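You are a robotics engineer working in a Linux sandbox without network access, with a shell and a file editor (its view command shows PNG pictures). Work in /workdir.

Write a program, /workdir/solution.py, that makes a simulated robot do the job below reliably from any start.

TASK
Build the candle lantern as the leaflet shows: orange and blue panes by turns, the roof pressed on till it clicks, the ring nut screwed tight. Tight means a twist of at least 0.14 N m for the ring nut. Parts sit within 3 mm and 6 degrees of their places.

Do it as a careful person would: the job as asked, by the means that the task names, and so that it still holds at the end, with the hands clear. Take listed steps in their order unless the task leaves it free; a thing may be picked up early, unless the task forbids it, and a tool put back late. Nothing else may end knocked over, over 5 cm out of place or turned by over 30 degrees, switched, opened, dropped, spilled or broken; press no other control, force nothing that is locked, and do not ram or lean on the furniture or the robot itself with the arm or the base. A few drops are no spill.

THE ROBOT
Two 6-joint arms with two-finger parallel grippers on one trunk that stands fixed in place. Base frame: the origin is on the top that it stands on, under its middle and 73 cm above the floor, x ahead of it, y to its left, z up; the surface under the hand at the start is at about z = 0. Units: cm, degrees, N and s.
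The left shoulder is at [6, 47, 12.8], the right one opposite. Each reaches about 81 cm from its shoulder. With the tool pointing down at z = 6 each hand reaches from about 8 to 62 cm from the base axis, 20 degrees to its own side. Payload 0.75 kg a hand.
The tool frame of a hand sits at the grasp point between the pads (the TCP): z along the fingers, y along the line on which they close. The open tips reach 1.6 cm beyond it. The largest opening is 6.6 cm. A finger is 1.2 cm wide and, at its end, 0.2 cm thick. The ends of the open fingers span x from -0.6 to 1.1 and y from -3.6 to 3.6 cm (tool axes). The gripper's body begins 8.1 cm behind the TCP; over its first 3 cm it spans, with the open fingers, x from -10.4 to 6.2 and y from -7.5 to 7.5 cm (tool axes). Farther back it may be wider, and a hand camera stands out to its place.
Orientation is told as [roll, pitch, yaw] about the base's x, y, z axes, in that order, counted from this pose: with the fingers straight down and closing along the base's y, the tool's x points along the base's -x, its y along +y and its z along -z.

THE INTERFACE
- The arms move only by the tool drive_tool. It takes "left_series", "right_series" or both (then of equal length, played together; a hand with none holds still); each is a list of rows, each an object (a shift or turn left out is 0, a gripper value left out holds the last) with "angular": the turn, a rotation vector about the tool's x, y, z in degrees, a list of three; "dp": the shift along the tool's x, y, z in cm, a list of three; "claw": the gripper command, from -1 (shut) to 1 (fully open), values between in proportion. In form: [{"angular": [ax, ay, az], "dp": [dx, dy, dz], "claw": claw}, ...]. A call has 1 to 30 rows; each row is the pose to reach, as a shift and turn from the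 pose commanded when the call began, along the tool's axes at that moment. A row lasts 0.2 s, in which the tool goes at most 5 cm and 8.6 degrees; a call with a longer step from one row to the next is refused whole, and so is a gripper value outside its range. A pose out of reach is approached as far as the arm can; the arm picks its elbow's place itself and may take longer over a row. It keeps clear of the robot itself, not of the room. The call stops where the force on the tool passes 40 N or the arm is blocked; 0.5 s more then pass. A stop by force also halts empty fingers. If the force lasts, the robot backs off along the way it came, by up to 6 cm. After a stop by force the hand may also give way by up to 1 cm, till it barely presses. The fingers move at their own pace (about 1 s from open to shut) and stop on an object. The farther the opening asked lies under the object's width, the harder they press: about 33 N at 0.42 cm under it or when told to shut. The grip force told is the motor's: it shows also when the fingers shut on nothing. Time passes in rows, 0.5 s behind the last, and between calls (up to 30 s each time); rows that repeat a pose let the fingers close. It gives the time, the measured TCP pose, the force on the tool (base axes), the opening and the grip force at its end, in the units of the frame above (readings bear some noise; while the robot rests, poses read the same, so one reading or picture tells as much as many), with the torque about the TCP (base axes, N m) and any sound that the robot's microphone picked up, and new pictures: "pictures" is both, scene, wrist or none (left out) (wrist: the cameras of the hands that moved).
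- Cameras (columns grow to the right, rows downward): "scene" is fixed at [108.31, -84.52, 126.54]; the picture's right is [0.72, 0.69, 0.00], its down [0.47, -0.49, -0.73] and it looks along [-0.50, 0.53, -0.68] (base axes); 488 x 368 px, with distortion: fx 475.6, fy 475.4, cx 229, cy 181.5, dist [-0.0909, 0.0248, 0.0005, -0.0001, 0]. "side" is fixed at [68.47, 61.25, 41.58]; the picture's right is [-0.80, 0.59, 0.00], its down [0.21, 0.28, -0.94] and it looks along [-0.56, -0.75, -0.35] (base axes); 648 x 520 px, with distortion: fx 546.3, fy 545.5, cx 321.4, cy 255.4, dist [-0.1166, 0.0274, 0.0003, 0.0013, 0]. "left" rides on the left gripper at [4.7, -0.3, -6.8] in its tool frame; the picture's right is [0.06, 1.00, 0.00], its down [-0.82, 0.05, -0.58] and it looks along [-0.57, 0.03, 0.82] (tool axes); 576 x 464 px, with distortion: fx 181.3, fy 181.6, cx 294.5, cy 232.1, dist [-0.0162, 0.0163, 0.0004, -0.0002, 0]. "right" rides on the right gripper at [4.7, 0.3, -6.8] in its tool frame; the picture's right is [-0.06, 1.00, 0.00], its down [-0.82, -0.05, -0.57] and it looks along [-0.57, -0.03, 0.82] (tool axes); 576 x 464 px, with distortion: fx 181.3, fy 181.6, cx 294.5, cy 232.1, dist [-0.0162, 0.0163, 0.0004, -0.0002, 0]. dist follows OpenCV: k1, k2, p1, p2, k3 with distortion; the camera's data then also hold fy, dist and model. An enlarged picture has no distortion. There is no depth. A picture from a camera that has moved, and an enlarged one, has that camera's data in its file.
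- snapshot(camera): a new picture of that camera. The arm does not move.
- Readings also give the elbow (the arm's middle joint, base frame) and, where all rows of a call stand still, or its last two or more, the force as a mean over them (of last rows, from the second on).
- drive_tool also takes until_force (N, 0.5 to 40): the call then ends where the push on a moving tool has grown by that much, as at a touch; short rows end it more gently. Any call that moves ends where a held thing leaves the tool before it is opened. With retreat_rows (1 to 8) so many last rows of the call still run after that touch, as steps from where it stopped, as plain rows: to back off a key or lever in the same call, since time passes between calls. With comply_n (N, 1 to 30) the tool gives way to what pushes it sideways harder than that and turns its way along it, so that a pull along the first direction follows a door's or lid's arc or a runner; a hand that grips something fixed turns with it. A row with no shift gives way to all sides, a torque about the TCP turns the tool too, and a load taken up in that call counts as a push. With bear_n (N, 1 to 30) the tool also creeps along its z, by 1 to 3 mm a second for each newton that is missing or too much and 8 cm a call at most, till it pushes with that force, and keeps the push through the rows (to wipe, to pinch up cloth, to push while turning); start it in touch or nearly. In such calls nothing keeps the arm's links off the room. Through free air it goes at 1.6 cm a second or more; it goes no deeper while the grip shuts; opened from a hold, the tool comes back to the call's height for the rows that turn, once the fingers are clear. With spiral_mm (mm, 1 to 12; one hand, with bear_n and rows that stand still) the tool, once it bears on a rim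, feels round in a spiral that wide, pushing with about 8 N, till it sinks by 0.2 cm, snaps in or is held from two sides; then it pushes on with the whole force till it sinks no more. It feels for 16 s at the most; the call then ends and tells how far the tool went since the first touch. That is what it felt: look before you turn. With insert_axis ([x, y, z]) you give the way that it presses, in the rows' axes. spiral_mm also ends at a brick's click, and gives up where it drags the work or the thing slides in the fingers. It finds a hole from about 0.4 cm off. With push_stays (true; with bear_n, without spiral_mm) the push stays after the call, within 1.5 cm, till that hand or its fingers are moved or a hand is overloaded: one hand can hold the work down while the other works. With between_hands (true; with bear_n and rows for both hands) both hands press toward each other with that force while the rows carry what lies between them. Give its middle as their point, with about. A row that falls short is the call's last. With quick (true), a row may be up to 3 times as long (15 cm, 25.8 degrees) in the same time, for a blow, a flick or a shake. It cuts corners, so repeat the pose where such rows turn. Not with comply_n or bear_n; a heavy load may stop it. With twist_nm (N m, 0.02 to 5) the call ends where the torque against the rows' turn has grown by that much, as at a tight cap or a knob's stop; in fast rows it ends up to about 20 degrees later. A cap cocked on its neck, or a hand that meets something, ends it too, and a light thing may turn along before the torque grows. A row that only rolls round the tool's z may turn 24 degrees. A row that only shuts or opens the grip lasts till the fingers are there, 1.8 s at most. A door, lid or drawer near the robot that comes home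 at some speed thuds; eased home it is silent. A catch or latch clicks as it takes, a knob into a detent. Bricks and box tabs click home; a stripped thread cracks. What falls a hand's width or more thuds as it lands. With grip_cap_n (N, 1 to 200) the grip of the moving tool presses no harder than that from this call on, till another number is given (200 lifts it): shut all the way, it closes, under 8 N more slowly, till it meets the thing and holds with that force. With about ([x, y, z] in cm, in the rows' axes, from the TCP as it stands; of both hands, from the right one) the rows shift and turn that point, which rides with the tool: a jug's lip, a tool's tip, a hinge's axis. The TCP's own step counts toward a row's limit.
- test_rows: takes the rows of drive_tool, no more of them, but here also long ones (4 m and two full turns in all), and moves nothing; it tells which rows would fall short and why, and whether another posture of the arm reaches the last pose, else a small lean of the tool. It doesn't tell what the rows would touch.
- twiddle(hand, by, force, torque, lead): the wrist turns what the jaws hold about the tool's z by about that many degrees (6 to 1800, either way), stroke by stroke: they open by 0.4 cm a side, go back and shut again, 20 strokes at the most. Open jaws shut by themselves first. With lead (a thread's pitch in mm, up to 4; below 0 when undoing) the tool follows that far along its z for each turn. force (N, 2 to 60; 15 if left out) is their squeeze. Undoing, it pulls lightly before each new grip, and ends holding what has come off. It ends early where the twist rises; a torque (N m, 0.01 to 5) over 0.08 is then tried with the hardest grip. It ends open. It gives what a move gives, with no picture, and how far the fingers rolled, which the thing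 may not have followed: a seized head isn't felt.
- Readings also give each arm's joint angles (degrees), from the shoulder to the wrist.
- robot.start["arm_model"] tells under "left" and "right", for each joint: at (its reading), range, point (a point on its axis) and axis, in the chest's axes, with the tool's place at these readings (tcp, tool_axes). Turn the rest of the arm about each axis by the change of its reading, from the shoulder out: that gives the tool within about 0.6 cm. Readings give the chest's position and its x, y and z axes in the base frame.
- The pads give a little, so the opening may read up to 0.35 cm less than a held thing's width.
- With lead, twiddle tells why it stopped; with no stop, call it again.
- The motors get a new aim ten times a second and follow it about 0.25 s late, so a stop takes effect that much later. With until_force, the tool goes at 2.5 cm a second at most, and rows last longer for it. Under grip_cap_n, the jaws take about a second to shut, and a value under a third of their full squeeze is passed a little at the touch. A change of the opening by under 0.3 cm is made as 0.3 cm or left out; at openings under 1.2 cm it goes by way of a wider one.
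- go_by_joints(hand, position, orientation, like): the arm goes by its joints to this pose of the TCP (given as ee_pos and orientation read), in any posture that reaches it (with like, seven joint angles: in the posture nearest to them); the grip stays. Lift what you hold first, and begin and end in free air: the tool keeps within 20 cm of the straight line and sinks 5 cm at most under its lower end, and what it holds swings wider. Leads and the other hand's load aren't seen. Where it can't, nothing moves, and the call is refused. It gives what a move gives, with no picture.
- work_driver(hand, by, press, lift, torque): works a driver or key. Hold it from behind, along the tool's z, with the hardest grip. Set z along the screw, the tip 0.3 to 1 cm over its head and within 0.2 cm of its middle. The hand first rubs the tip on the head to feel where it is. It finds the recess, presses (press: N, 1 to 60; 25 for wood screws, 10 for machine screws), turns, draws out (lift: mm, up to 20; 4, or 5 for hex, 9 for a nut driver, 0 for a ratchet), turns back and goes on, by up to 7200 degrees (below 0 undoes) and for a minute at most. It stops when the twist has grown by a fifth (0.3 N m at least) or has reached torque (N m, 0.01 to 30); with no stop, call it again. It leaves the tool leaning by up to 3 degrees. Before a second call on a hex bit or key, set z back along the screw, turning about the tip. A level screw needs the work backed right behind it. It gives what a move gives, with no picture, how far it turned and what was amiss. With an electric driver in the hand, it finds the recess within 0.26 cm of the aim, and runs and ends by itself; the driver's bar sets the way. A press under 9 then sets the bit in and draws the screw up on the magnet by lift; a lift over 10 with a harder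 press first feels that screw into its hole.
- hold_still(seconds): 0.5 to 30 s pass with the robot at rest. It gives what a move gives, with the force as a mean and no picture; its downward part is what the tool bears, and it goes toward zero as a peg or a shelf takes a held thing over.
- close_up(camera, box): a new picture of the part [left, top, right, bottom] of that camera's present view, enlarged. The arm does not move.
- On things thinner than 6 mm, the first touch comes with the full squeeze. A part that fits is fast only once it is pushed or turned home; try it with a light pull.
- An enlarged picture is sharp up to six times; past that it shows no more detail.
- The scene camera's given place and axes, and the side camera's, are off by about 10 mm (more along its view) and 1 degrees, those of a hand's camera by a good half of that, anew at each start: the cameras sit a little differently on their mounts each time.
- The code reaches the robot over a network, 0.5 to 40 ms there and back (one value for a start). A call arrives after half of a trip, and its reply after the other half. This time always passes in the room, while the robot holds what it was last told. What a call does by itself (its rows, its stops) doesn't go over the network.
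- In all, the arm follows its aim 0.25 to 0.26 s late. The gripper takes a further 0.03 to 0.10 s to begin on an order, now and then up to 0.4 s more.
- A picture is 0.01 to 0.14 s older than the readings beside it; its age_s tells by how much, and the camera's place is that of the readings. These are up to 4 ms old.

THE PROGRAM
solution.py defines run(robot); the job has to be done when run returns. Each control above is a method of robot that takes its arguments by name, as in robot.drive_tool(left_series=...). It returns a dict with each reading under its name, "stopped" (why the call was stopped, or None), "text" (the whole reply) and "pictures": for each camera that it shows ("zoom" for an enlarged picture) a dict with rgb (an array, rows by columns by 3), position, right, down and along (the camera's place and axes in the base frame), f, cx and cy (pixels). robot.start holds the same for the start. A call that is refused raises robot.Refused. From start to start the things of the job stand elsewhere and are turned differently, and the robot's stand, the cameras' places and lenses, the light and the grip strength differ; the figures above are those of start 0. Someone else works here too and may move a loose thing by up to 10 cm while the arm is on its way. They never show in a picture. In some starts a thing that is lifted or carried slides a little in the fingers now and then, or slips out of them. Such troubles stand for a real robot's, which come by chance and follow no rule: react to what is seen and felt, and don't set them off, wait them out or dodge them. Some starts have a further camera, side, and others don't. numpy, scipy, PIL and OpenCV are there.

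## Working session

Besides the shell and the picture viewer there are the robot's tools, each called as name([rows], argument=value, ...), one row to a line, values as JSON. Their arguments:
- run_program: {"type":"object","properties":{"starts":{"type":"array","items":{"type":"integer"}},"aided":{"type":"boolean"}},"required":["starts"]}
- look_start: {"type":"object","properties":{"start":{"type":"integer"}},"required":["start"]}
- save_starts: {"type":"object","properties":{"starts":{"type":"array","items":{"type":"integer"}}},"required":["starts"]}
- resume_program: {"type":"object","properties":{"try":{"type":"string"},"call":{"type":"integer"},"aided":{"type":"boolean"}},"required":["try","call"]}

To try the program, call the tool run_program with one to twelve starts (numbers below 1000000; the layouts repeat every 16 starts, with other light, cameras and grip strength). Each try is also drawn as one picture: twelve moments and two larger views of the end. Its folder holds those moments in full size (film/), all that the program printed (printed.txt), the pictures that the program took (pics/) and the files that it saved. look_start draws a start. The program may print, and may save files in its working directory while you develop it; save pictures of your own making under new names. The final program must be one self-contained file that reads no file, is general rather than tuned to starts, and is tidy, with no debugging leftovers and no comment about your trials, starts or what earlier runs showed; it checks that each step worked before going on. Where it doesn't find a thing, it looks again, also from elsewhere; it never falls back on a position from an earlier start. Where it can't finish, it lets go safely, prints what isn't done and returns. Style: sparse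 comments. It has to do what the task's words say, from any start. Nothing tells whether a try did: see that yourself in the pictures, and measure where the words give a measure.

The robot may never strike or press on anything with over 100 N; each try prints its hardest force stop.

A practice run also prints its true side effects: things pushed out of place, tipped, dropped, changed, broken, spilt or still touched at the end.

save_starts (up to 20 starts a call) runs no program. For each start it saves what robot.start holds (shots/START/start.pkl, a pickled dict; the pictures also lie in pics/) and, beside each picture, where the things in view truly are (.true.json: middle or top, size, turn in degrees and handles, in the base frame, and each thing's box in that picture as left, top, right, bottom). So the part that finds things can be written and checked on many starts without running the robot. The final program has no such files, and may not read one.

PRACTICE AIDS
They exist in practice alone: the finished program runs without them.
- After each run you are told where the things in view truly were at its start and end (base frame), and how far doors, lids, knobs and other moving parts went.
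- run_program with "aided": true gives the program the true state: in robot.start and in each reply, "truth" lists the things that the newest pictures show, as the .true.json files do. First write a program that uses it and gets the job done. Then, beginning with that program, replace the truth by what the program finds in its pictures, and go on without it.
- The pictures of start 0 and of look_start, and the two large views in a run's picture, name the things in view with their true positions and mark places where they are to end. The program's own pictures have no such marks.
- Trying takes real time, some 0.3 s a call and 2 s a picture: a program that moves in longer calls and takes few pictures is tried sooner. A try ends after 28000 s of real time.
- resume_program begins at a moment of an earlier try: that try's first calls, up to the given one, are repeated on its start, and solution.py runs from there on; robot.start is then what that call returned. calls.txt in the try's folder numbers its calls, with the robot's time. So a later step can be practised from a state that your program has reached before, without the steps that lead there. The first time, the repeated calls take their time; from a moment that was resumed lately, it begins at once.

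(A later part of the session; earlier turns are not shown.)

run_program(starts=[110,111,112,113,114,115], aided=true)

```text
start 110: the program ran to its end; ended at 1415 s after 892 calls; force stops 0; side effects: none; picture: runs/031_start110/film.png
truly, at the start (base frame, cm): lantern frame middle [16.9, -7.6, 5.8], turned -88.0 degrees; candle holder middle [4.5, -25.5, 2.6], turned 123.0 degrees; short candle middle [32.8, 0.7, 2.9], turned -116.0 degrees; orange pane middle [24.8, -40.9, 5.6], turned -163.0 degrees; orange pane middle [23.7, -37.1, 5.6], turned -163.0 degrees; orange pane middle [22.5, -33.3, 5.6], turned -163.0 degrees; blue pane middle [30.1, 13.3, 5.6], turned 166.0 degrees; blue pane middle [31.1, 17.2, 5.6], turned 166.0 degrees; blue pane middle [32.0, 21.1, 5.6], turned 166.0 degrees; lantern roof middle [4.3, 15.9, 4.2], turned 79.0 degrees; ring nut middle [5.5, -16.1, 1.4], turned -5.0 degrees; pane holder middle [31.0, 17.1, 1.3], turned 76.0 degrees; pane holder middle [23.6, -37.0, 1.3], turned 107.0 degrees
truly, at the end (base frame, cm): lantern frame middle [19.2, 4.1, 5.8], turned -90.0 degrees; candle holder middle [19.2, 4.1, 4.0], turned -1.0 degrees; short candle middle [19.2, 4.1, 7.7], turned 62.0 degrees; orange pane middle [16.3, -0.9, 6.4], turned -30.0 degrees; orange pane middle [24.9, 4.0, 6.4], turned -90.0 degrees; orange pane middle [16.4, 9.1, 6.4], turned -150.0 degrees; blue pane middle [22.1, -0.8, 6.4], turned 30.0 degrees; blue pane middle [22.0, 9.0, 6.4], turned 150.0 degrees; blue pane middle [13.4, 4.1, 6.4], turned 90.0 degrees; lantern roof middle [19.2, 4.1, 14.9], turned 90.0 degrees; ring nut middle [19.2, 4.1, 20.6], turned 77.0 degrees; pane holder middle [23.6, -37.1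, 1.3], turned 107.0 degrees; pane holder middle [31.1, 17.4, 1.3], turned 77.0 degrees
DROP candle holder from [  6.9 -20.8  15.2] -> [([0.7, -21.1, 1.6], [-0.6, 3.8], 93)] c71 v25
Trying again: slip.
   at c71 v25 [('r', [7.0, -20.6, 15.4], 0.0, 'candle holder')]
DROP candle from [32.  -0.5 13.6] -> [([29.7, 2.7, 1.1], [-0.4, 2.6], 90)] c162 v42
Trying again: slip.
   at c162 v42 [('l', [30.7, 41.5, 26.0], 3.55, None), ('r', [32.0, -0.5, 13.5], 0.0, 'candle')]
Trying again: the candle is not to be seen.
   at c193 v49 [('l', [36.0, 1.5, 23.0], 2.03, 'candle'), ('r', [25.1, 1.6, 25.8], 4.41, None)]
DROP orange pane from [ 25.  -32.1  24.2] -> [([33.2, -27.2, 0.2], [0.0, 0.3], 90)] c311 v73
Trying again: slip.
   at c311 v73 [('r', [25.2, -32.0, 24.5], 0.0, 'orange pane')]
DROP blue pane from [31.  17.4 18.5] -> [] c430 v94
Trying again: slip.
   at c430 v94 [('l', [31.0, 17.4, 18.9], 0.0, 'blue pane')]
DROP roof from [ 4.5 16.1  7.9] -> [([4.5, 16.3, 4.3], [0.1, 8.5], 0)] c534 v119
Trying again: slip.
   at c534 v119 [('l', [4.5, 16.0, 8.3], 3.71, 'roof')]
DROP ring nut from [ 9.3 -8.3 12.9] -> [([7.2, -9.4, 0.9], [-1.2, 3.1], 109)] c602 v134
Trying again: slip.
   at c602 v134 [('l', [30.9, 41.2, 26.1], 4.49, None), ('r', [9.4, -8.1, 13.3], 0.0, 'ring nut')]
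Trying again: the ring nut is not where it was.
   at c621 v138 [('r', [9.8, -9.1, 8.9], 4.91, None)]
Trying again: the ring nut is not where it was.
   at c635 v141 [('r', [9.7, -9.3, 8.8], 4.91, None)]
Trying again: the ring nut is not where it was.
   at c649 v144 [('r', [9.7, -9.2, 8.8], 4.91, None)]
Trying again: the ring nut is not where it was.
   at c663 v147 [('r', [9.7, -9.2, 8.8], 4.91, None)]
Trying again: the ring nut is not where it was.
   at c677 v150 [('r', [9.6, -9.1, 8.8], 4.91, None)]
Trying again: the ring nut is not where it was.
   at c699 v153 [('r', [9.8, -8.6, 5.3], 0.0, None)]
The lantern is built.
survey c39 v16 | take_stock c56 v24 | ['rack 0.5 -0', 'rack 0.5 -1'] | <thud c68> | holder c147 v41 | candle c241 v60 | orange c268 v66 | orange c297 v72 | <thud c308> | orange c372 v85 | blue c417 v93 | blue c494 v112 | blue c521 v118 | <snap c583> | roof c586 v132 | <thud c599> | ng nut c888 v166 cpu 66

start 111: the program ran to its end; ended at 1479 s after 1048 calls; force stops 0; side effects: none; picture: runs/031_start111/film.png
truly, at the start (base frame, cm): lantern frame middle [27.0, -6.3, 5.8], turned -55.0 degrees; candle holder middle [27.3, -29.8, 2.6], turned -81.0 degrees; short candle middle [19.0, 14.5, 2.9], turned 107.0 degrees; orange pane middle [9.7, -33.4, 5.6], turned -161.0 degrees; orange pane middle [8.4, -29.6, 5.6], turned -161.0 degrees; orange pane middle [7.1, -25.8, 5.6], turned -161.0 degrees; blue pane middle [21.1, 27.5, 5.6], turned 167.0 degrees; blue pane middle [22.0, 31.4, 5.6], turned 167.0 degrees; blue pane middle [22.9, 35.3, 5.6], turned 167.0 degrees; lantern roof middle [-1.2, 21.7, 4.2], turned 89.0 degrees; ring nut middle [2.3, -9.7, 1.4], turned -121.0 degrees; pane holder middle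 [22.0, 31.2, 1.3], turned 77.0 degrees; pane holder middle [8.3, -29.5, 1.3], turned 109.0 degrees
truly, at the end (base frame, cm): lantern frame middle [17.6, 3.8, 5.8], turned -64.0 degrees; candle holder middle [17.6, 3.7, 4.0], turned -172.0 degrees; short candle middle [19.0, 14.5, 2.9], turned 107.0 degrees; orange pane middle [12.5, 1.2, 6.4], turned -63.0 degrees; orange pane middle [22.4, 0.5, 6.4], turned -124.0 degrees; orange pane middle [0.0, -32.3, 0.2], turned 110.0 degrees; blue pane middle [17.2, -1.9, 6.4], turned 176.0 degrees; blue pane middle [14.6, 33.1, 3.3], turned -14.0 degrees; blue pane middle [12.9, 7.0, 6.4], turned 56.0 degrees; lantern roof middle [17.6, 3.8, 14.9], turned 116.0 degrees; ring nut middle [2.2, -11.4, 0.9], turned -111.0 degrees; pane holder middle [22.0, 31.4, 1.3], turned 76.0 degrees; pane holder middle [8.4, -29.6, 1.3], turned 110.0 degrees
15.9], 2.0, None), ('r', [30.7, -40.7, 26.1], 4.4, None)]
Trying again: no room to grasp the candle.
   at c273 v63 [('l', [31.5, 41.5, 25.8], 2.0, None), ('r', [13.8, 3.7, 15.4], 4.4, None)]
Trying again: no room to grasp the candle.
   at c297 v66 [('r', [18.7, -6.9, 16.0], 4.4, None)]
Trying again: no room to grasp the candle.
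   at c318 v69 [('r', [18.8, -7.6, 16.1], 4.4, None)]
Trying again: no room to grasp the candle.
FAILED no room to grasp the candle c340 v72
DROP orange pane from [  7.2 -25.8  16. ] -> [([0.0, -32.3, 0.2], [0.0, 0.3], 90)] c429 v87
Trying again: slip.
   at c429 v87 [('r', [7.2, -25.7, 16.3], 0.0, 'orange pane')]
Trying again: the orange pane is not where it was.
   at c476 v93 [('r', [-2.8, -30.5, 14.0], 0.0, None)]
Trying again: the orange pane is not where it was.
   at c515 v96 [('r', [-2.3, -30.5, 13.2], 0.0, None)]
Trying again: the orange pane is not where it was.
   at c554 v99 [('r', [-2.5, -30.7, 12.8], 0.0, None)]
Trying again: the orange pane is not where it was.
   at c593 v102 [('r', [-2.8, -30.6, 13.2], 0.0, None)]
Trying again: the orange pane is not where it was.
   at c632 v105 [('r', [-6.2, -32.9, 7.3], 0.0, None)]
Trying again: the orange pane is not where it was.
   at c672 v108 [('r', [-6.1, -32.1, 7.1], 0.0, None)]
Trying again: the orange pane is not where it was.
FAILED the orange pane is not where it was c711 v111
DROP blue pane from [22.5 31.9 17.2] -> [([14.6, 33.0, 3.3], [0.0, 6.6], 94)] c777 v120
Trying again: slip.
   at c777 v120 [('l', [22.6, 31.9, 17.5], 0.0, 'blue pane')]
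FAILED the blue pane is not to be found c855 v153
DROP roof from [-0.3 22.4 21. ] -> [([-0.6, 22.2, 4.2], [0.0, 8.4], 0)] c902 v160
Trying again: slip.
   at c902 v160 [('l', [-0.4, 22.4, 21.5], 0.0, 'roof')]
DROP ring nut from [  4.  -11.5  11.1] -> [([2.2, -11.4, 0.9], [-1.3, 3.2], 109)] c964 v172
Trying again: slip.
   at c964 v172 [('l', [31.7, 41.5, 25.8], 4.43, None), ('r', [4.1, -11.4, 11.5], 0.0, 'ring nut')]
FAILED the ring nut is not to be found c1045 v205
Giving up: the ring nut is not to be found. Not done: the ring nut.
survey c40 v16 | take_stock c73 v32 | ['roof 0.5 0', 'ring nut 0.5 1 lying', 'candle 48.5 0 lying', 'blue pane 0.6 -0', 'blue pane 0.6 -0', 'blue pane 0.6 -0', 'rack 0.8 -0'] | <thud c84> | holder c165 v49 | candle c340 v72 | orange c386 v80 | orange c416 v86 | orange c711 v111 | blue c763 v119 | blue c855 v153 | blue c887 v159 | <thud c899> | <snap c945> | roof c948 v170 | ng nut c1045 v205 cpu 75

start 112: the program ran to its end; ended at 2003 s after 1211 calls; force stops 0; side effects: none; picture: runs/031_start112/film.png
truly, at the start (base frame, cm): lantern frame middle [26.4, -10.3, 5.8], turned 89.0 degrees; candle holder middle [16.8, 9.0, 2.6], turned -146.0 degrees; short candle middle [25.1, 7.9, 2.9], turned 140.0 degrees; orange pane middle [21.7, -34.5, 5.6], turned 160.0 degrees; orange pane middle [23.1, -30.8, 5.6], turned 160.0 degrees; orange pane middle [24.5, -27.0, 5.6], turned 160.0 degrees; blue pane middle [25.1, 16.9, 5.6], turned -164.0 degrees; blue pane middle [24.0, 20.8, 5.6], turned -164.0 degrees; blue pane middle [22.9, 24.6, 5.6], turned -164.0 degrees; lantern roof middle [4.3, 16.1, 4.2], turned 95.0 degrees; ring nut middle [6.8, -15.7, 1.4], turned 129.0 degrees; pane holder middle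 [24.1, 20.6, 1.3], turned 106.0 degrees; pane holder middle [23.2, -30.6, 1.3], turned 70.0 degrees
truly, at the end (base frame, cm): lantern frame middle [17.9, -0.7, 5.8], turned 85.0 degrees; candle holder middle [17.9, -0.6, 4.0], turned -164.0 degrees; short candle middle [17.9, -0.6, 7.7], turned 133.0 degrees; orange pane middle [14.6, -5.3, 6.4], turned -35.0 degrees; orange pane middle [23.6, -1.1, 6.4], turned 85.0 degrees; orange pane middle [15.4, 4.5, 6.4], turned -155.0 degrees; blue pane middle [27.6, 11.7, 1.6], turned -154.0 degrees; blue pane middle [21.2, 4.1, 6.4], turned 145.0 degrees; blue pane middle [12.2, -0.2, 6.4], turned 85.0 degrees; lantern roof middle [17.9, -0.7, 14.9], turned 84.0 degrees; ring nut middle [17.9, -0.7, 20.6], turned -96.0 degrees; pane holder middle [23.0, -31.1, 1.3], turned 69.0 degrees; pane holder middle [24.0, 20.8, 1.3], turned 106.0 degrees
DROP candle holder from [16.5  8.  10.5] -> [([19.9, 3.4, 1.6], [-0.2, 3.3], 93)] c78 v26
Trying again: slip.
   at c78 v26 [('r', [16.5, 7.9, 11.0], 0.0, 'candle holder')]
DROP candle from [24.7  6.8 24.8] -> [([28.2, 3.8, 1.1], [-0.3, 2.5], 90)] c168 v43
Trying again: slip.
   at c168 v43 [('l', [24.7, 6.7, 24.7], 0.0, 'candle'), ('r', [30.8, -41.1, 26.0], 2.0, None)]
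DROP orange pane from [ 25.8 -20.9  26.4] -> [([30.2, -21.7, 0.2], [0.0, 0.3], 90)] c295 v68
Trying again: slip.
   at c295 v68 [('r', [25.8, -20.8, 26.4], 0.0, 'orange pane')]
Trying again: the orange pane is not where it was.
   at c344 v75 [('l', [16.3, 7.2, 15.9], 2.0, None)]
DROP blue pane from [24.8 17.2 14.5] -> [([27.6, 11.7, 1.6], [0.0, 3.1], 105)] c480 v101
Trying again: slip.
   at c480 v101 [('l', [24.9, 17.1, 14.8], 0.0, 'blue pane'), ('r', [30.7, -41.2, 26.0], 0.96, None)]
Trying again: the blue pane is not where it was.
   at c584 v137 [('r', [30.5, -41.3, 26.1], 2.0, None)]
Trying again: the blue pane is not where it was.
   at c597 v140 []
Trying again: the blue pane is not where it was.
   at c672 v171 []
Trying again: the blue pane is not where it was.
   at c691 v177 []
Trying again: the blue pane is not where it was.
   at c731 v193 []
Trying again: the blue pane is not where it was.
   at c759 v203 []
Trying again: the blue pane is not where it was.
FAILED the blue pane is not where it was c847 v238
DROP roof from [ 4.2 16.3 10.3] -> [([5.2, 16.0, 4.2], [0.0, 8.4], 0)] c940 v253
Trying again: slip.
   at c940 v253 [('l', [4.2, 16.2, 10.8], 0.0, 'roof')]
DROP ring nut from [  5.1 -16.8  14. ] -> [([-0.7, -26.5, 1.4], [-0.7, 3.4], 90)] c1014 v265
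Trying again: slip.
   at c1014 v265 [('l', [31.0, 40.9, 25.7], 4.49, None), ('r', [5.0, -16.7, 14.4], 0.0, 'ring nut')]
The lantern is built.
survey c42 v16 | take_stock c63 v25 | ['rack 0.5 0', 'rack 0.5 0'] | holder c139 v40 | <thud c165> | candle c251 v61 | orange c278 v67 | <thud c292> | orange c400 v86 | orange c453 v98 | blue c847 v238 | blue c900 v246 | blue c927 v252 | <snap c982> | roof c985 v261 | <thud c1011> | ng nut c1207 v277 cpu 119

start 113: the program ran to its end; ended at 1054 s after 708 calls; force stops 0; side effects: none; picture: runs/031_start113/film.png
truly, at the start (base frame, cm): lantern frame middle [14.6, -5.1, 5.8], turned 86.0 degrees; candle holder middle [27.4, -18.7, 2.6], turned -49.0 degrees; short candle middle [25.5, -0.6, 2.9], turned -159.0 degrees; orange pane middle [22.8, -37.7, 5.6], turned -166.0 degrees; orange pane middle [21.9, -33.8, 5.6], turned -166.0 degrees; orange pane middle [20.9, -29.9, 5.6], turned -166.0 degrees; blue pane middle [26.7, 17.2, 5.6], turned -143.0 degrees; blue pane middle [24.3, 20.4, 5.6], turned -143.0 degrees; blue pane middle [21.9, 23.6, 5.6], turned -143.0 degrees; lantern roof middle [5.5, 16.9, 4.2], turned 88.0 degrees; ring nut middle [17.8, -22.2, 1.4], turned 171.0 degrees; pane holder middle [24.4, 20.3, 1.3], turned 127.0 degrees; pane holder middle [21.8, -33.7, 1.3], turned 104.0 degrees
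truly, at the end (base frame, cm): lantern frame middle [18.4, 4.2, 5.8], turned 81.0 degrees; candle holder middle [24.6, -25.7, 1.6], turned 116.0 degrees; short candle middle [20.6, 5.9, 2.5], turned 164.0 degrees; orange pane middle [14.9, -0.3, 6.4], turned -39.0 degrees; orange pane middle [24.0, 3.3, 6.4], turned -99.0 degrees; orange pane middle [15.9, -36.0, 1.9], turned 68.0 degrees; blue pane middle [20.5, -1.1, 6.4], turned -159.0 degrees; blue pane middle [22.0, 8.7, 6.4], turned -39.0 degrees; blue pane middle [16.1, 17.9, 3.3], turned 41.0 degrees; lantern roof middle [-0.1, 11.8, 3.3], turned 101.0 degrees; ring nut middle [17.8, -22.2, 1.4], turned 171.0 degrees; pane holder middle [21.8, -34.0, 1.3], turned 104.0 degrees; pane holder middle [24.3, 20.5, 1.3], turned 129.0 degrees
dle holder from [ 27.2 -18.5  11.4] -> [([22.3, -22.4, 1.6], [-0.1, 3.3], 93)] c105 v35
Trying again: slip.
   at c105 v35 [('r', [27.3, -18.4, 11.9], 0.0, 'candle holder')]
Trying again: no free place for the frame.
   at c117 v38 []
Trying again: no free place for the frame.
   at c121 v39 []
Trying again: no free place for the frame.
   at c125 v40 []
Trying again: no free place for the frame.
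   at c129 v41 []
Trying again: no free place for the frame.
   at c133 v42 []
Trying again: no free place for the frame.
   at c137 v43 []
Trying again: no free place for the frame.
FAILED no free place for the frame c141 v44
DROP candle from [25.1 -0.5  9. ] -> [([25.5, -0.7, 2.9], [0.0, 5.8], 0)] c157 v45
Trying again: slip.
   at c157 v45 [('r', [25.2, -0.4, 9.5], 0.0, 'candle')]
DROP orange pane from [ 17.9 -25.1  25.3] -> [([15.9, -36.0, 1.9], [0.0, 3.8], 104)] c287 v72
Trying again: slip.
   at c287 v72 [('r', [17.9, -24.9, 25.5], 0.0, 'orange pane')]
Trying again: no room to grasp the orange pane.
   at c324 v81 [('l', [18.8, -1.2, 15.9], 2.0, None)]
Trying again: no room to grasp the orange pane.
   at c344 v84 [('l', [30.5, 41.8, 25.7], 2.0, None)]
Trying again: no room to grasp the orange pane.
   at c364 v87 [('l', [19.7, -1.2, 15.7], 2.0, None)]
Trying again: no room to grasp the orange pane.
   at c385 v90 [('l', [14.2, -0.5, 16.1], 2.0, None)]
Trying again: no room to grasp the orange pane.
   at c405 v93 [('l', [30.5, 41.9, 25.8], 2.0, None)]
Trying again: no room to grasp the orange pane.
   at c425 v96 [('l', [30.3, 42.0, 25.8], 2.0, None)]
Trying again: no room to grasp the orange pane.
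FAILED no room to grasp the orange pane c444 v99
DROP blue pane from [21.2 24.4 19.7] -> [([15.9, 18.2, 3.3], [0.0, 6.6], 94)] c536 v114
Trying again: slip.
   at c536 v114 [('l', [21.3, 24.3, 20.0], 0.0, 'blue pane')]
FAILED the blue pane is not to be found c614 v147
DROP roof from [ 9.9 11.  21.8] -> [([-0.1, 11.8, 3.3], [-7.5, 14.0], 131)] c630 v148
Trying again: slip.
   at c630 v148 [('l', [10.1, 10.8, 21.9], 0.0, 'roof')]
FAILED the roof is not to be found c705 v180
Giving up: the roof is not to be found. Not done: the roof, the ring nut.
survey c42 v16 | take_stock c75 v32 | ['frame 0.5 0', 'candle 0.6 0', 'blue pane 0.8 -1', 'blue pane 0.8 -1', 'blue pane 0.8 -1', 'rack 0.9 -1'] | holder c141 v44 | candle c215 v59 | orange c242 v65 | orange c273 v71 | <thud c284> | orange c444 v99 | blue c490 v107 | blue c522 v113 | blue c614 v147 | roof c705 v180 cpu 67

start 114: the program ran to its end; ended at 305 s after 205 calls; force stops 0; side effects: lamp candle is still touched; picture: runs/031_start114/film.png
truly, at the start (base frame, cm): lantern frame middle [22.7, 0.2, 5.8], turned 170.0 degrees; candle holder middle [24.7, -26.3, 2.6], turned -91.0 degrees; short candle middle [27.0, 14.3, 2.9], turned 65.0 degrees; orange pane middle [15.3, -33.9, 5.6], turned 177.0 degrees; orange pane middle [15.5, -29.9, 5.6], turned 177.0 degrees; orange pane middle [15.7, -25.9, 5.6], turned 177.0 degrees; blue pane middle [23.4, 21.4, 5.6], turned 154.0 degrees; blue pane middle [25.1, 25.0, 5.6], turned 154.0 degrees; blue pane middle [26.9, 28.6, 5.6], turned 154.0 degrees; lantern roof middle [4.4, 23.8, 4.2], turned -92.0 degrees; ring nut middle [8.7, -18.4, 1.4], turned -51.0 degrees; pane holder middle [25.1, 24.9, 1.3], turned 64.0 degrees; pane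 holder middle [15.5, -29.8, 1.3], turned 87.0 degrees
truly, at the end (base frame, cm): lantern frame middle [22.7, 0.2, 5.8], turned 170.0 degrees; candle holder middle [22.7, 0.2, 4.0], turned -132.0 degrees; short candle middle [29.4, 41.8, 25.0], turned -47.0 degrees; orange pane middle [15.3, -33.9, 5.6], turned 177.0 degrees; orange pane middle [15.5, -29.9, 5.6], turned 177.0 degrees; orange pane middle [15.7, -25.9, 5.6], turned 177.0 degrees; blue pane middle [23.4, 21.4, 5.6], turned 154.0 degrees; blue pane middle [25.1, 25.0, 5.6], turned 154.0 degrees; blue pane middle [26.9, 28.6, 5.6], turned 154.0 degrees; lantern roof middle [4.4, 23.8, 4.2], turned -92.0 degrees; ring nut middle [8.7, -18.4, 1.4], turned -51.0 degrees; pane holder middle [25.1, 24.9, 1.3], turned 64.0 degrees; pane holder middle [15.5, -29.8, 1.3], turned 87.0 degrees
DROP candle holder from [ 26.2 -20.   14.8] -> [([26.4, -19.0, 2.6], [0.0, 5.2], 0)] c86 v29
Trying again: slip.
   at c86 v29 [('r', [26.3, -19.8, 15.1], 0.0, 'candle holder')]
DROP candle from [26.8 13.9 20.8] -> [([25.3, 9.9, 1.1], [-0.1, 2.3], 90)] c148 v41
Trying again: slip.
   at c148 v41 [('l', [26.7, 13.8, 21.3], 0.0, 'candle'), ('r', [31.1, -40.4, 26.1], 3.54, None)]
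Trying again: no free place for the candle.
   at c171 v46 [('l', [24.9, 9.1, 7.5], 2.03, 'candle'), ('r', [31.1, -40.5, 26.1], 3.54, None)]
Trying again: no free place for the candle.
   at c179 v48 [('l', [30.0, 41.7, 26.2], 2.03, 'candle')]
Trying again: no free place for the candle.
   at c184 v50 [('l', [29.9, 41.8, 26.2], 2.03, 'candle')]
Trying again: no free place for the candle.
   at c186 v50 [('l', [29.9, 41.8, 26.2], 2.03, 'candle')]
Trying again: no free place for the candle.
   at c191 v52 [('l', [29.9, 41.8, 26.2], 2.03, 'candle')]
Trying again: no free place for the candle.
   at c196 v54 [('l', [29.8, 41.8, 26.2], 2.03, 'candle')]
Trying again: no free place for the candle.
FAILED no free place for the candle c201 v56
Giving up: no free place for the candle. Not done: the candle, orange pane 1, orange pane 2, orange pane 3, blue pane 1, blue pane 2, blue pane 3, the roof, the ring nut.
survey c44 v16 | take_stock c70 v28 | ['roof 0.7 -1', 'candle 0.5 0', 'blue pane 0.5 -1', 'blue pane 0.6 -1', 'blue pane 0.7 -1', 'rack 0.6 -1'] | <thud c83> | holder c133 v40 | <thud c145> | candle c201 v56 cpu 23

start 115: the program ran to its end; ended at 1260 s after 792 calls; force stops 0; side effects: none; picture: runs/031_start115/film.png
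truly, at the start (base frame, cm): lantern frame middle [23.5, -7.3, 5.8], turned -1.0 degrees; candle holder middle [9.4, -12.5, 2.6], turned 0.0 degrees; short candle middle [31.2, 7.0, 2.9], turned -57.0 degrees; orange pane middle [18.4, -39.7, 5.6], turned 163.0 degrees; orange pane middle [19.6, -35.9, 5.6], turned 163.0 degrees; orange pane middle [20.7, -32.1, 5.6], turned 163.0 degrees; blue pane middle [24.7, 17.7, 5.6], turned -167.0 degrees; blue pane middle [23.8, 21.6, 5.6], turned -167.0 degrees; blue pane middle [22.9, 25.5, 5.6], turned -167.0 degrees; lantern roof middle [4.5, 15.5, 4.2], turned 179.0 degrees; ring nut middle [15.4, -24.4, 1.4], turned -23.0 degrees; pane holder middle [23.8, 21.5, 1.3], turned 103.0 degrees; pane holder middle [19.6, -35.8, 1.3], turned 73.0 degrees
truly, at the end (base frame, cm): lantern frame middle [19.1, 1.1, 5.8], turned 3.0 degrees; candle holder middle [19.1, 1.1, 4.0], turned 6.0 degrees; short candle middle [19.1, 1.1, 7.7], turned -105.0 degrees; orange pane middle [23.8, -42.9, 1.5], turned 150.0 degrees; orange pane middle [23.9, 4.1, 6.4], turned -57.0 degrees; orange pane middle [13.9, 3.7, 6.4], turned -117.0 degrees; blue pane middle [25.8, 15.4, 2.3], turned 155.0 degrees; blue pane middle [18.9, 6.8, 6.4], turned -177.0 degrees; blue pane middle [14.3, -2.1, 6.4], turned 123.0 degrees; lantern roof middle [13.0, 22.0, 3.3], turned 177.0 degrees; ring nut middle [15.4, -24.4, 1.4], turned -23.0 degrees; pane holder middle [19.7, -35.3, 1.3], turned 75.0 degrees; pane holder middle [23.8, 21.7, 1.3], turned 101.0 degrees
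DROP candle holder from [  9.4 -12.8   7.6] -> [([9.5, -13.2, 2.6], [0.0, 5.2], 0)] c84 v29
Trying again: slip.
   at c84 v29 [('r', [9.4, -12.6, 8.1], 0.0, 'candle holder')]
Trying again: the right arm stopped in row 3 (right hand): the held thing left the tool; the commanded pose is now the measured one.
   at c128 v39 [('r', [24.6, -5.8, 6.2], 0.0, 'candle holder')]
DROP candle from [28.5  5.  20.2] -> [([32.6, 4.3, 1.1], [-0.4, 2.6], 90)] c169 v44
Trying again: slip.
   at c169 v44 [('l', [28.5, 5.0, 20.2], 0.0, 'candle'), ('r', [31.1, -41.7, 26.1], 2.01, None)]
DROP orange pane from [ 20.  -37.9  26.1] -> [([23.5, -43.0, 1.5], [0.0, 3.1], 90)] c251 v59
Trying again: slip.
   at c251 v59 [('r', [20.2, -37.8, 26.3], 0.0, 'orange pane')]
FAILED the orange pane is not to be found c344 v97
Trying again: the orange pane is not where it was.
   at c379 v104 [('r', [20.4, -32.5, 17.1], 2.07, None)]
DROP blue pane from [24.7 16.9 29.2] -> [([25.7, 16.0, 2.6], [0.0, 5.1], 109)] c445 v115
Trying again: slip.
   at c445 v115 [('l', [24.8, 16.9, 29.2], 0.0, 'blue pane'), ('r', [30.8, -42.2, 26.0], 2.01, None)]
Trying again: no room to grasp the blue pane.
   at c478 v121 [('r', [12.5, -7.6, 16.0], 2.01, None)]
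Trying again: no room to grasp the blue pane.
   at c500 v124 []
Trying again: no room to grasp the blue pane.
   at c521 v127 [('r', [13.4, -9.6, 16.1], 2.01, None)]
Trying again: no room to grasp the blue pane.
   at c542 v130 [('r', [18.7, -13.9, 16.0], 2.01, None)]
Trying again: no room to grasp the blue pane.
   at c563 v133 [('r', [18.5, -2.8, 15.9], 2.01, None)]
Trying again: no room to grasp the blue pane.
   at c585 v136 [('r', [24.3, -10.2, 15.9], 2.01, None)]
Trying again: no room to grasp the blue pane.
FAILED no room to grasp the blue pane c606 v139
DROP roof from [ 9.2  8.8 22.3] -> [([13.0, 22.0, 3.3], [-4.8, 11.4], 131)] c713 v155
Trying again: slip.
   at c713 v155 [('l', [9.2, 8.6, 22.4], 0.0, 'roof')]
FAILED the roof is not to be found c788 v187
Giving up: the roof is not to be found. Not done: the roof, the ring nut.
survey c40 v16 | take_stock c68 v28 | ['orange pane 0.6 1', 'orange pane 0.6 1', 'orange pane 0.5 1', 'rack 0.6 1'] | holder c140 v41 | <thud c166> | candle c237 v58 | <thud c248> | orange c344 v97 | orange c375 v103 | orange c416 v112 | <thud c442> | blue c606 v139 | blue c668 v148 | blue c699 v154 | roof c788 v187 cpu 67
```

```bash
cd /workdir && wc -l src/*.py
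```

```text
   84 src/a_geom.py
   49 src/b_kin.py
  262 src/c_vision.py
   96 src/d_shapes.py
   86 src/e_belief.py
  294 src/f_hand.py
  190 src/g_scene.py
  212 src/h_search.py
  330 src/i_handle.py
  254 src/j_job.py
 1857 total
```

```bash
cd /workdir && cat src/h_search.py
```

```text
# ---------------------------------------------------------------- finding things, and calibrating on the frame

WORK_AREA = np.array([(-13, -52), (43, 52)])
LOOKOUTS = [(22, -4), (20, -28), (5, -16), (4, 18), (22, 24), (24, 6), (0, -30), (32, -16), (2, 32), (32, 16), (12, 0)]


class Searcher(Bench):
    def blobs(self, view, thing):
        """Places on the table where the picture has an unexplained patch of the thing's colour and about its size."""
        eye = view.hand.eye(view.q)[0]
        patches = view.colour(thing.colour) > 0.5
        if thing.colour == 'brass':
            patches &= view.colour('orange') < 0.5
        known = [(FIXTURES, np.eye(4)), (LEAFLET, np.eye(4))]
        known += [(t.shape, t.pose) for t in self.things if t.found and t.parent is not thing]
        for solid, T in known + view.hand.body(view.q, view.opening)[:1]:
            patches &= cv2.dilate(solid.mask(view, inv(eye) @ T), np.ones((5, 5))) == 0
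        patches = cv2.morphologyEx(patches.astype(np.uint8), cv2.MORPH_CLOSE, np.ones((3, 3)))
        _, _, stats, centres = cv2.connectedComponentsWithStats(patches)
        places, rest = [], thing.rests[-1] if thing is self.nut else thing.rests[0]
        for area, centre in zip(stats[1:, cv2.CC_STAT_AREA], centres[1:]):
            ray = eye[:3, :3] @ view.rays(centre)
            spot = eye[:3, 3] + ray * (apply(rest, thing.shape.middle)[2] - eye[2, 3]) / min(ray[2], -1e-3)
            if area >= 12 and ray[2] < -0.55 * norm(ray) and ((spot[:2] > WORK_AREA[0]) & (spot[:2] < WORK_AREA[1])).all():
                sizes = [thing.shape.mask(view, inv(eye) @ flat(*spot[:2], yaw) @ rest).sum() for yaw in (0, 60, 120)]
                ratio = area / max(np.mean(sizes), 1)
                if 0.17 < ratio < 3:
                    places.append((abs(np.log(ratio)), spot))
        return [spot for _, spot in sorted(places, key=lambda place: place[0])[:3]]

    def recognise(self, view, thing, spot):
        """Try the ways in which the thing can rest near a spot. Gives the best as (worth, pose)."""
        eye, shape = view.hand.eye(view.q)[0], thing.shape
        image, guesses = view.colour(thing.colour), []
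        reach = view.f * (1 + 0.5 * shape.radius) / norm(spot - eye[:3, 3])

        def grounded(rest, point):
            middle, ray = apply(rest, shape.middle), point - eye[:3, 3]
            return pose((eye[:3, 3] + ray * (middle[2] - eye[2, 3]) / ray[2] - middle)) @ rest

        for rest in thing.rests:
            T, gain = overlap_shift(view, shape, inv(eye) @ grounded(rest, spot), image, reach)
            guesses.append((gain + 1e9 * (len(thing.rests) > 1 and rest[2, 2] > 0.8 and shape in (CANDLE, HOLDER)),
                            grounded(rest, apply(eye @ T, shape.middle))))
        guesses = [T for _, T in sorted(guesses, key=lambda guess: -guess[0])[:4]]
        if shape is CANDLE:
            guesses.append(grounded(pose(Z * 2.5), spot) @ pose(-Z * 2.5))
        best = 0.0, None
        for T in guesses:
            thing.put(None, T, ROUGH)
            fit, surprise, _ = self.match(thing, view)
            whole = view.inside(view.project(apply(fit.pose, shape.skin))).mean()
            worth = fit.share * whole * min(1.0, self.filled(view, thing, fit.pose) / 0.6) * (surprise < 5 and fit.count > 25)
            best = max(best, (worth, grounded(T, apply(eye @ fit.pose, shape.middle)), fit.pose), key=lambda b: b[0])
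        thing.found = False
        if best[1] is None:
            return best
        worth, T, seen = best
        flattest = X if T[2, 2] > 0.8 else Z
        yaw = heading((eye @ seen)[:3, :3] @ flattest) - heading(T[:3, :3] @ flattest)
        about = pose(apply(T, shape.middle))
        return worth, about @ spin(Z, yaw) @ inv(about) @ T

    def filled(self, view, thing, T):
        """How much of the thing's outline has its colour. Of a standing candle only the top is sure to be white."""
        shape = CANDLE_END if thing.shape is CANDLE and thing.upright else thing.shape
        pixels = np.argwhere(shape.mask(view, T))[::7, ::-1]
        if len(pixels):
            pixels = pixels[~self.screens(view, thing)(view.rays(pixels) * apply(T, shape.middle)[2], T)]
        return view.colour(thing.colour)[pixels[:, 1], pixels[:, 0]].mean() if len(pixels) else 0.0

    def racked(self, pane):
        """The missing panes that were last in the same rack, and a stand-in for what shows of them."""
        group = [p for p in self.panes[pane.colour] if p.slot is not None and not p.found]
        thing = self.stand_in
        thing.name, thing.colour = pane.name + 's', pane.colour
        thing.shape = thing.bulk = Solid([np.maximum(apply(p.slot, PANE.points), (-9, -9, RACK_TOP)) for p in group])
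        thing.rests = standing(heading(self.racks[pane.colour].pose[:3, 0]) + np.arange(-90, 90, 10))
        return group, thing

    def look_over(self, spot, size, spent=(), ignore=None):
        """Take a hand to where it looks down on all that lies this near a spot. Gives that hand, or None."""
        points = np.vstack([spot, spot + size * STAR[[0, 1, 3, 4]], spot + size / 2 * STAR[:5]])
        screens = [(t.bulk, t.pose) for t in self.things if t.found and ignore not in (t, t.parent or t)]
        for hand in sorted(self.hands, key=lambda h: (h.held is not None, -h.sign * spot[1])):
            options = [self.vantage(hand, spot, *self.random.uniform((17 + size, 0, 45), (28 + size, 360, 80))) for _ in range(80)]
            options = [(self.in_sight(hand, q, points, screens) - abs(q[3]) / 300 - norm(q - hand.q) / 2000
                        - sum(np.exp(-norm(q - old) / 40) for old in spent), q) for q in options if q is not None]
            obstacles = self.obstacles(hand, [hand.other])
            for _, q in sorted(options, key=lambda option: -option[0]):
                if self.clearance(hand, q, obstacles) > 3.5:
                    if norm(hand.other.pose[:2, 3] - spot[:2]) < 25 or self.clearance(hand, q, hand.other.body()) < 4:
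                        self.park(hand.other)
                    if hand.held is None and hand.opening < OPEN - 0.3:
                        hand.grip(OPEN)
                    self.go(hand, q)
                    return hand
        return None

    def examine(self, thing, spot):
        """Look closely at a spot till the thing is made out there beyond doubt, or alike from two sides."""
        last, spent, size = None, [], 1.3 * thing.shape.radius + 1.5
        for _ in range(3):
            hand = self.look_over(spot, thing.shape.radius, spent)
            if hand is None:
                break
            view = hand.look(spot + size * STAR)
            worth, T = self.recognise(view, thing, spot)
            if worth < 0.5:
                break
            spot = apply(T, thing.shape.middle)
            if worth > 0.9 or worth > 0.7 and last is not None and norm(spot - last) < 0.3 * thing.shape.radius:
                thing.put(None, T, ROUGH)
                thing.found = self.observe(thing, view)
                if thing.found:
                    break
            last = spot if worth > 0.7 else None
            spent.append(hand.q)
        return thing.found

    def find(self, *wanted, near=()):
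        """Look from one place after another till the things are found."""
        spots, views = iter([*near, *LOOKOUTS, *LOOKOUTS]), []
        for thing in wanted:
            if thing.found:
                continue
            group, sought = self.racked(thing) if thing.slot is not None else ([], thing)
            fresh, tried = list(views), []
            while not sought.found:
                if not fresh:
                    spot = next(spots, None)
                    if spot is None:
                        raise Lost(f'the {thing.name} is not to be found')
                    hand = self.look_over(np.r_[spot[:2], 3.0], 9.0)
                    fresh = [hand.look()] if hand else []
                    views += fresh
                    continue
                for lead in self.blobs(fresh.pop(), sought):
                    if sum(norm(lead - old) < 3 for old in tried) < 1 + (len(views) > len(LOOKOUTS)):
                        tried.append(lead)
                        if self.examine(sought, lead):
                            break
            for pane in group:
                pane.put(None, sought.pose @ pane.slot, NUDGED)
                self.racks[pane.colour].put(None, sought.pose, NUDGED)
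            self.stand_in.found = False

    def find_again(self, thing):
        """Search for a thing that is not where it was thought to be, beginning there."""
        spot, yaw, thing.found = thing.middle, heading(thing.pose[:3, 0]), False
        if thing.slot is not None:
            for lost in [self.racks[thing.colour]] + [p for p in self.panes[thing.colour] if p.slot is not None]:
                lost.found = False
        self.find(thing, near=[spot] + [spot + 8 * toward(angle) for angle in (0, 120, 240)])
        if thing is self.frame:
            thing.put(None, thing.pose @ spin(Z, 60 * round((yaw - heading(thing.pose[:3, 0])) / 60)), NUDGED)

    def locate(self, thing):
        """Make sure of where a thing is, searching for it if it has gone."""
        hand = thing.found and self.look_over(thing.middle, thing.shape.radius, ignore=thing)
        if not (hand and self.sight(hand, thing, NUDGED, ROUGH)):
            self.find_again(thing)

    def calibrate(self, count=7):
        """Look at the frame from many sides to learn the joints' offsets and the cameras' mounts."""
        frame, views, places = self.frame, [], []
        for hand in self.hands[::-1]:
            self.park(hand.other)
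            good = misses = 0
            for _ in range(3 * count):
                self.go(hand, self.most_telling(hand))
                view = self.look_at(hand, frame, margin=1.5 if good else 4)
                if self.observe(frame, view):
                    views.append((view, len(places)))
                    good, misses = good + 1, 0
                elif misses:
                    places.append(frame.pose)
                    self.find_again(frame)
                    misses = 0
                else:
                    misses = 1
                if good == count:
                    break
            else:
                raise Trouble(f'the {hand.side} camera does not make out the frame')
        places.append(frame.pose)
        postures = [hand.q for hand in self.hands]
        for hand in self.hands:
            hand.forget_calibration()
        for k, place in enumerate(places):
            frame.put(None, flat(*place[:2, 3], heading(place[:3, 0])), ROUGH)
            for view in (view for view, at in views if at == k):
                view.hand.stand(view.q)
                self.observe(frame, view)
        for hand, q in zip(self.hands, postures):
            hand.stand(q)

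    def most_telling(self, hand):
        corners, obstacles, options = apply(self.frame.pose, FRAME_BULK.points), self.obstacles(hand), []
        for _ in range(300):
            q = self.vantage(hand, self.frame.middle, self.random.uniform(20, 34), self.random.uniform(0, 360),
                             self.random.uniform(35, 75), self.random.uniform(-1, 1, 3) * [15, 15, 35])
            if q is not None and abs(q[3]) < 45 and hand.first.inside(hand.pixels(corners, q), 25).all():
                spread = self.belief.predict(hand.eye(q), self.frame.linearised())[1]
                gain = np.linalg.slogdet(spread + np.diag(WOBBLE ** 2))[1]
                options.append((gain - 0.004 * norm(q - hand.q), q))
        for _, q in sorted(options, key=lambda option: -option[0]):
            if self.clearance(hand, q, obstacles) > 3.5:
                return q
        raise Trouble(f'the {hand.side} camera cannot get near the frame')
```

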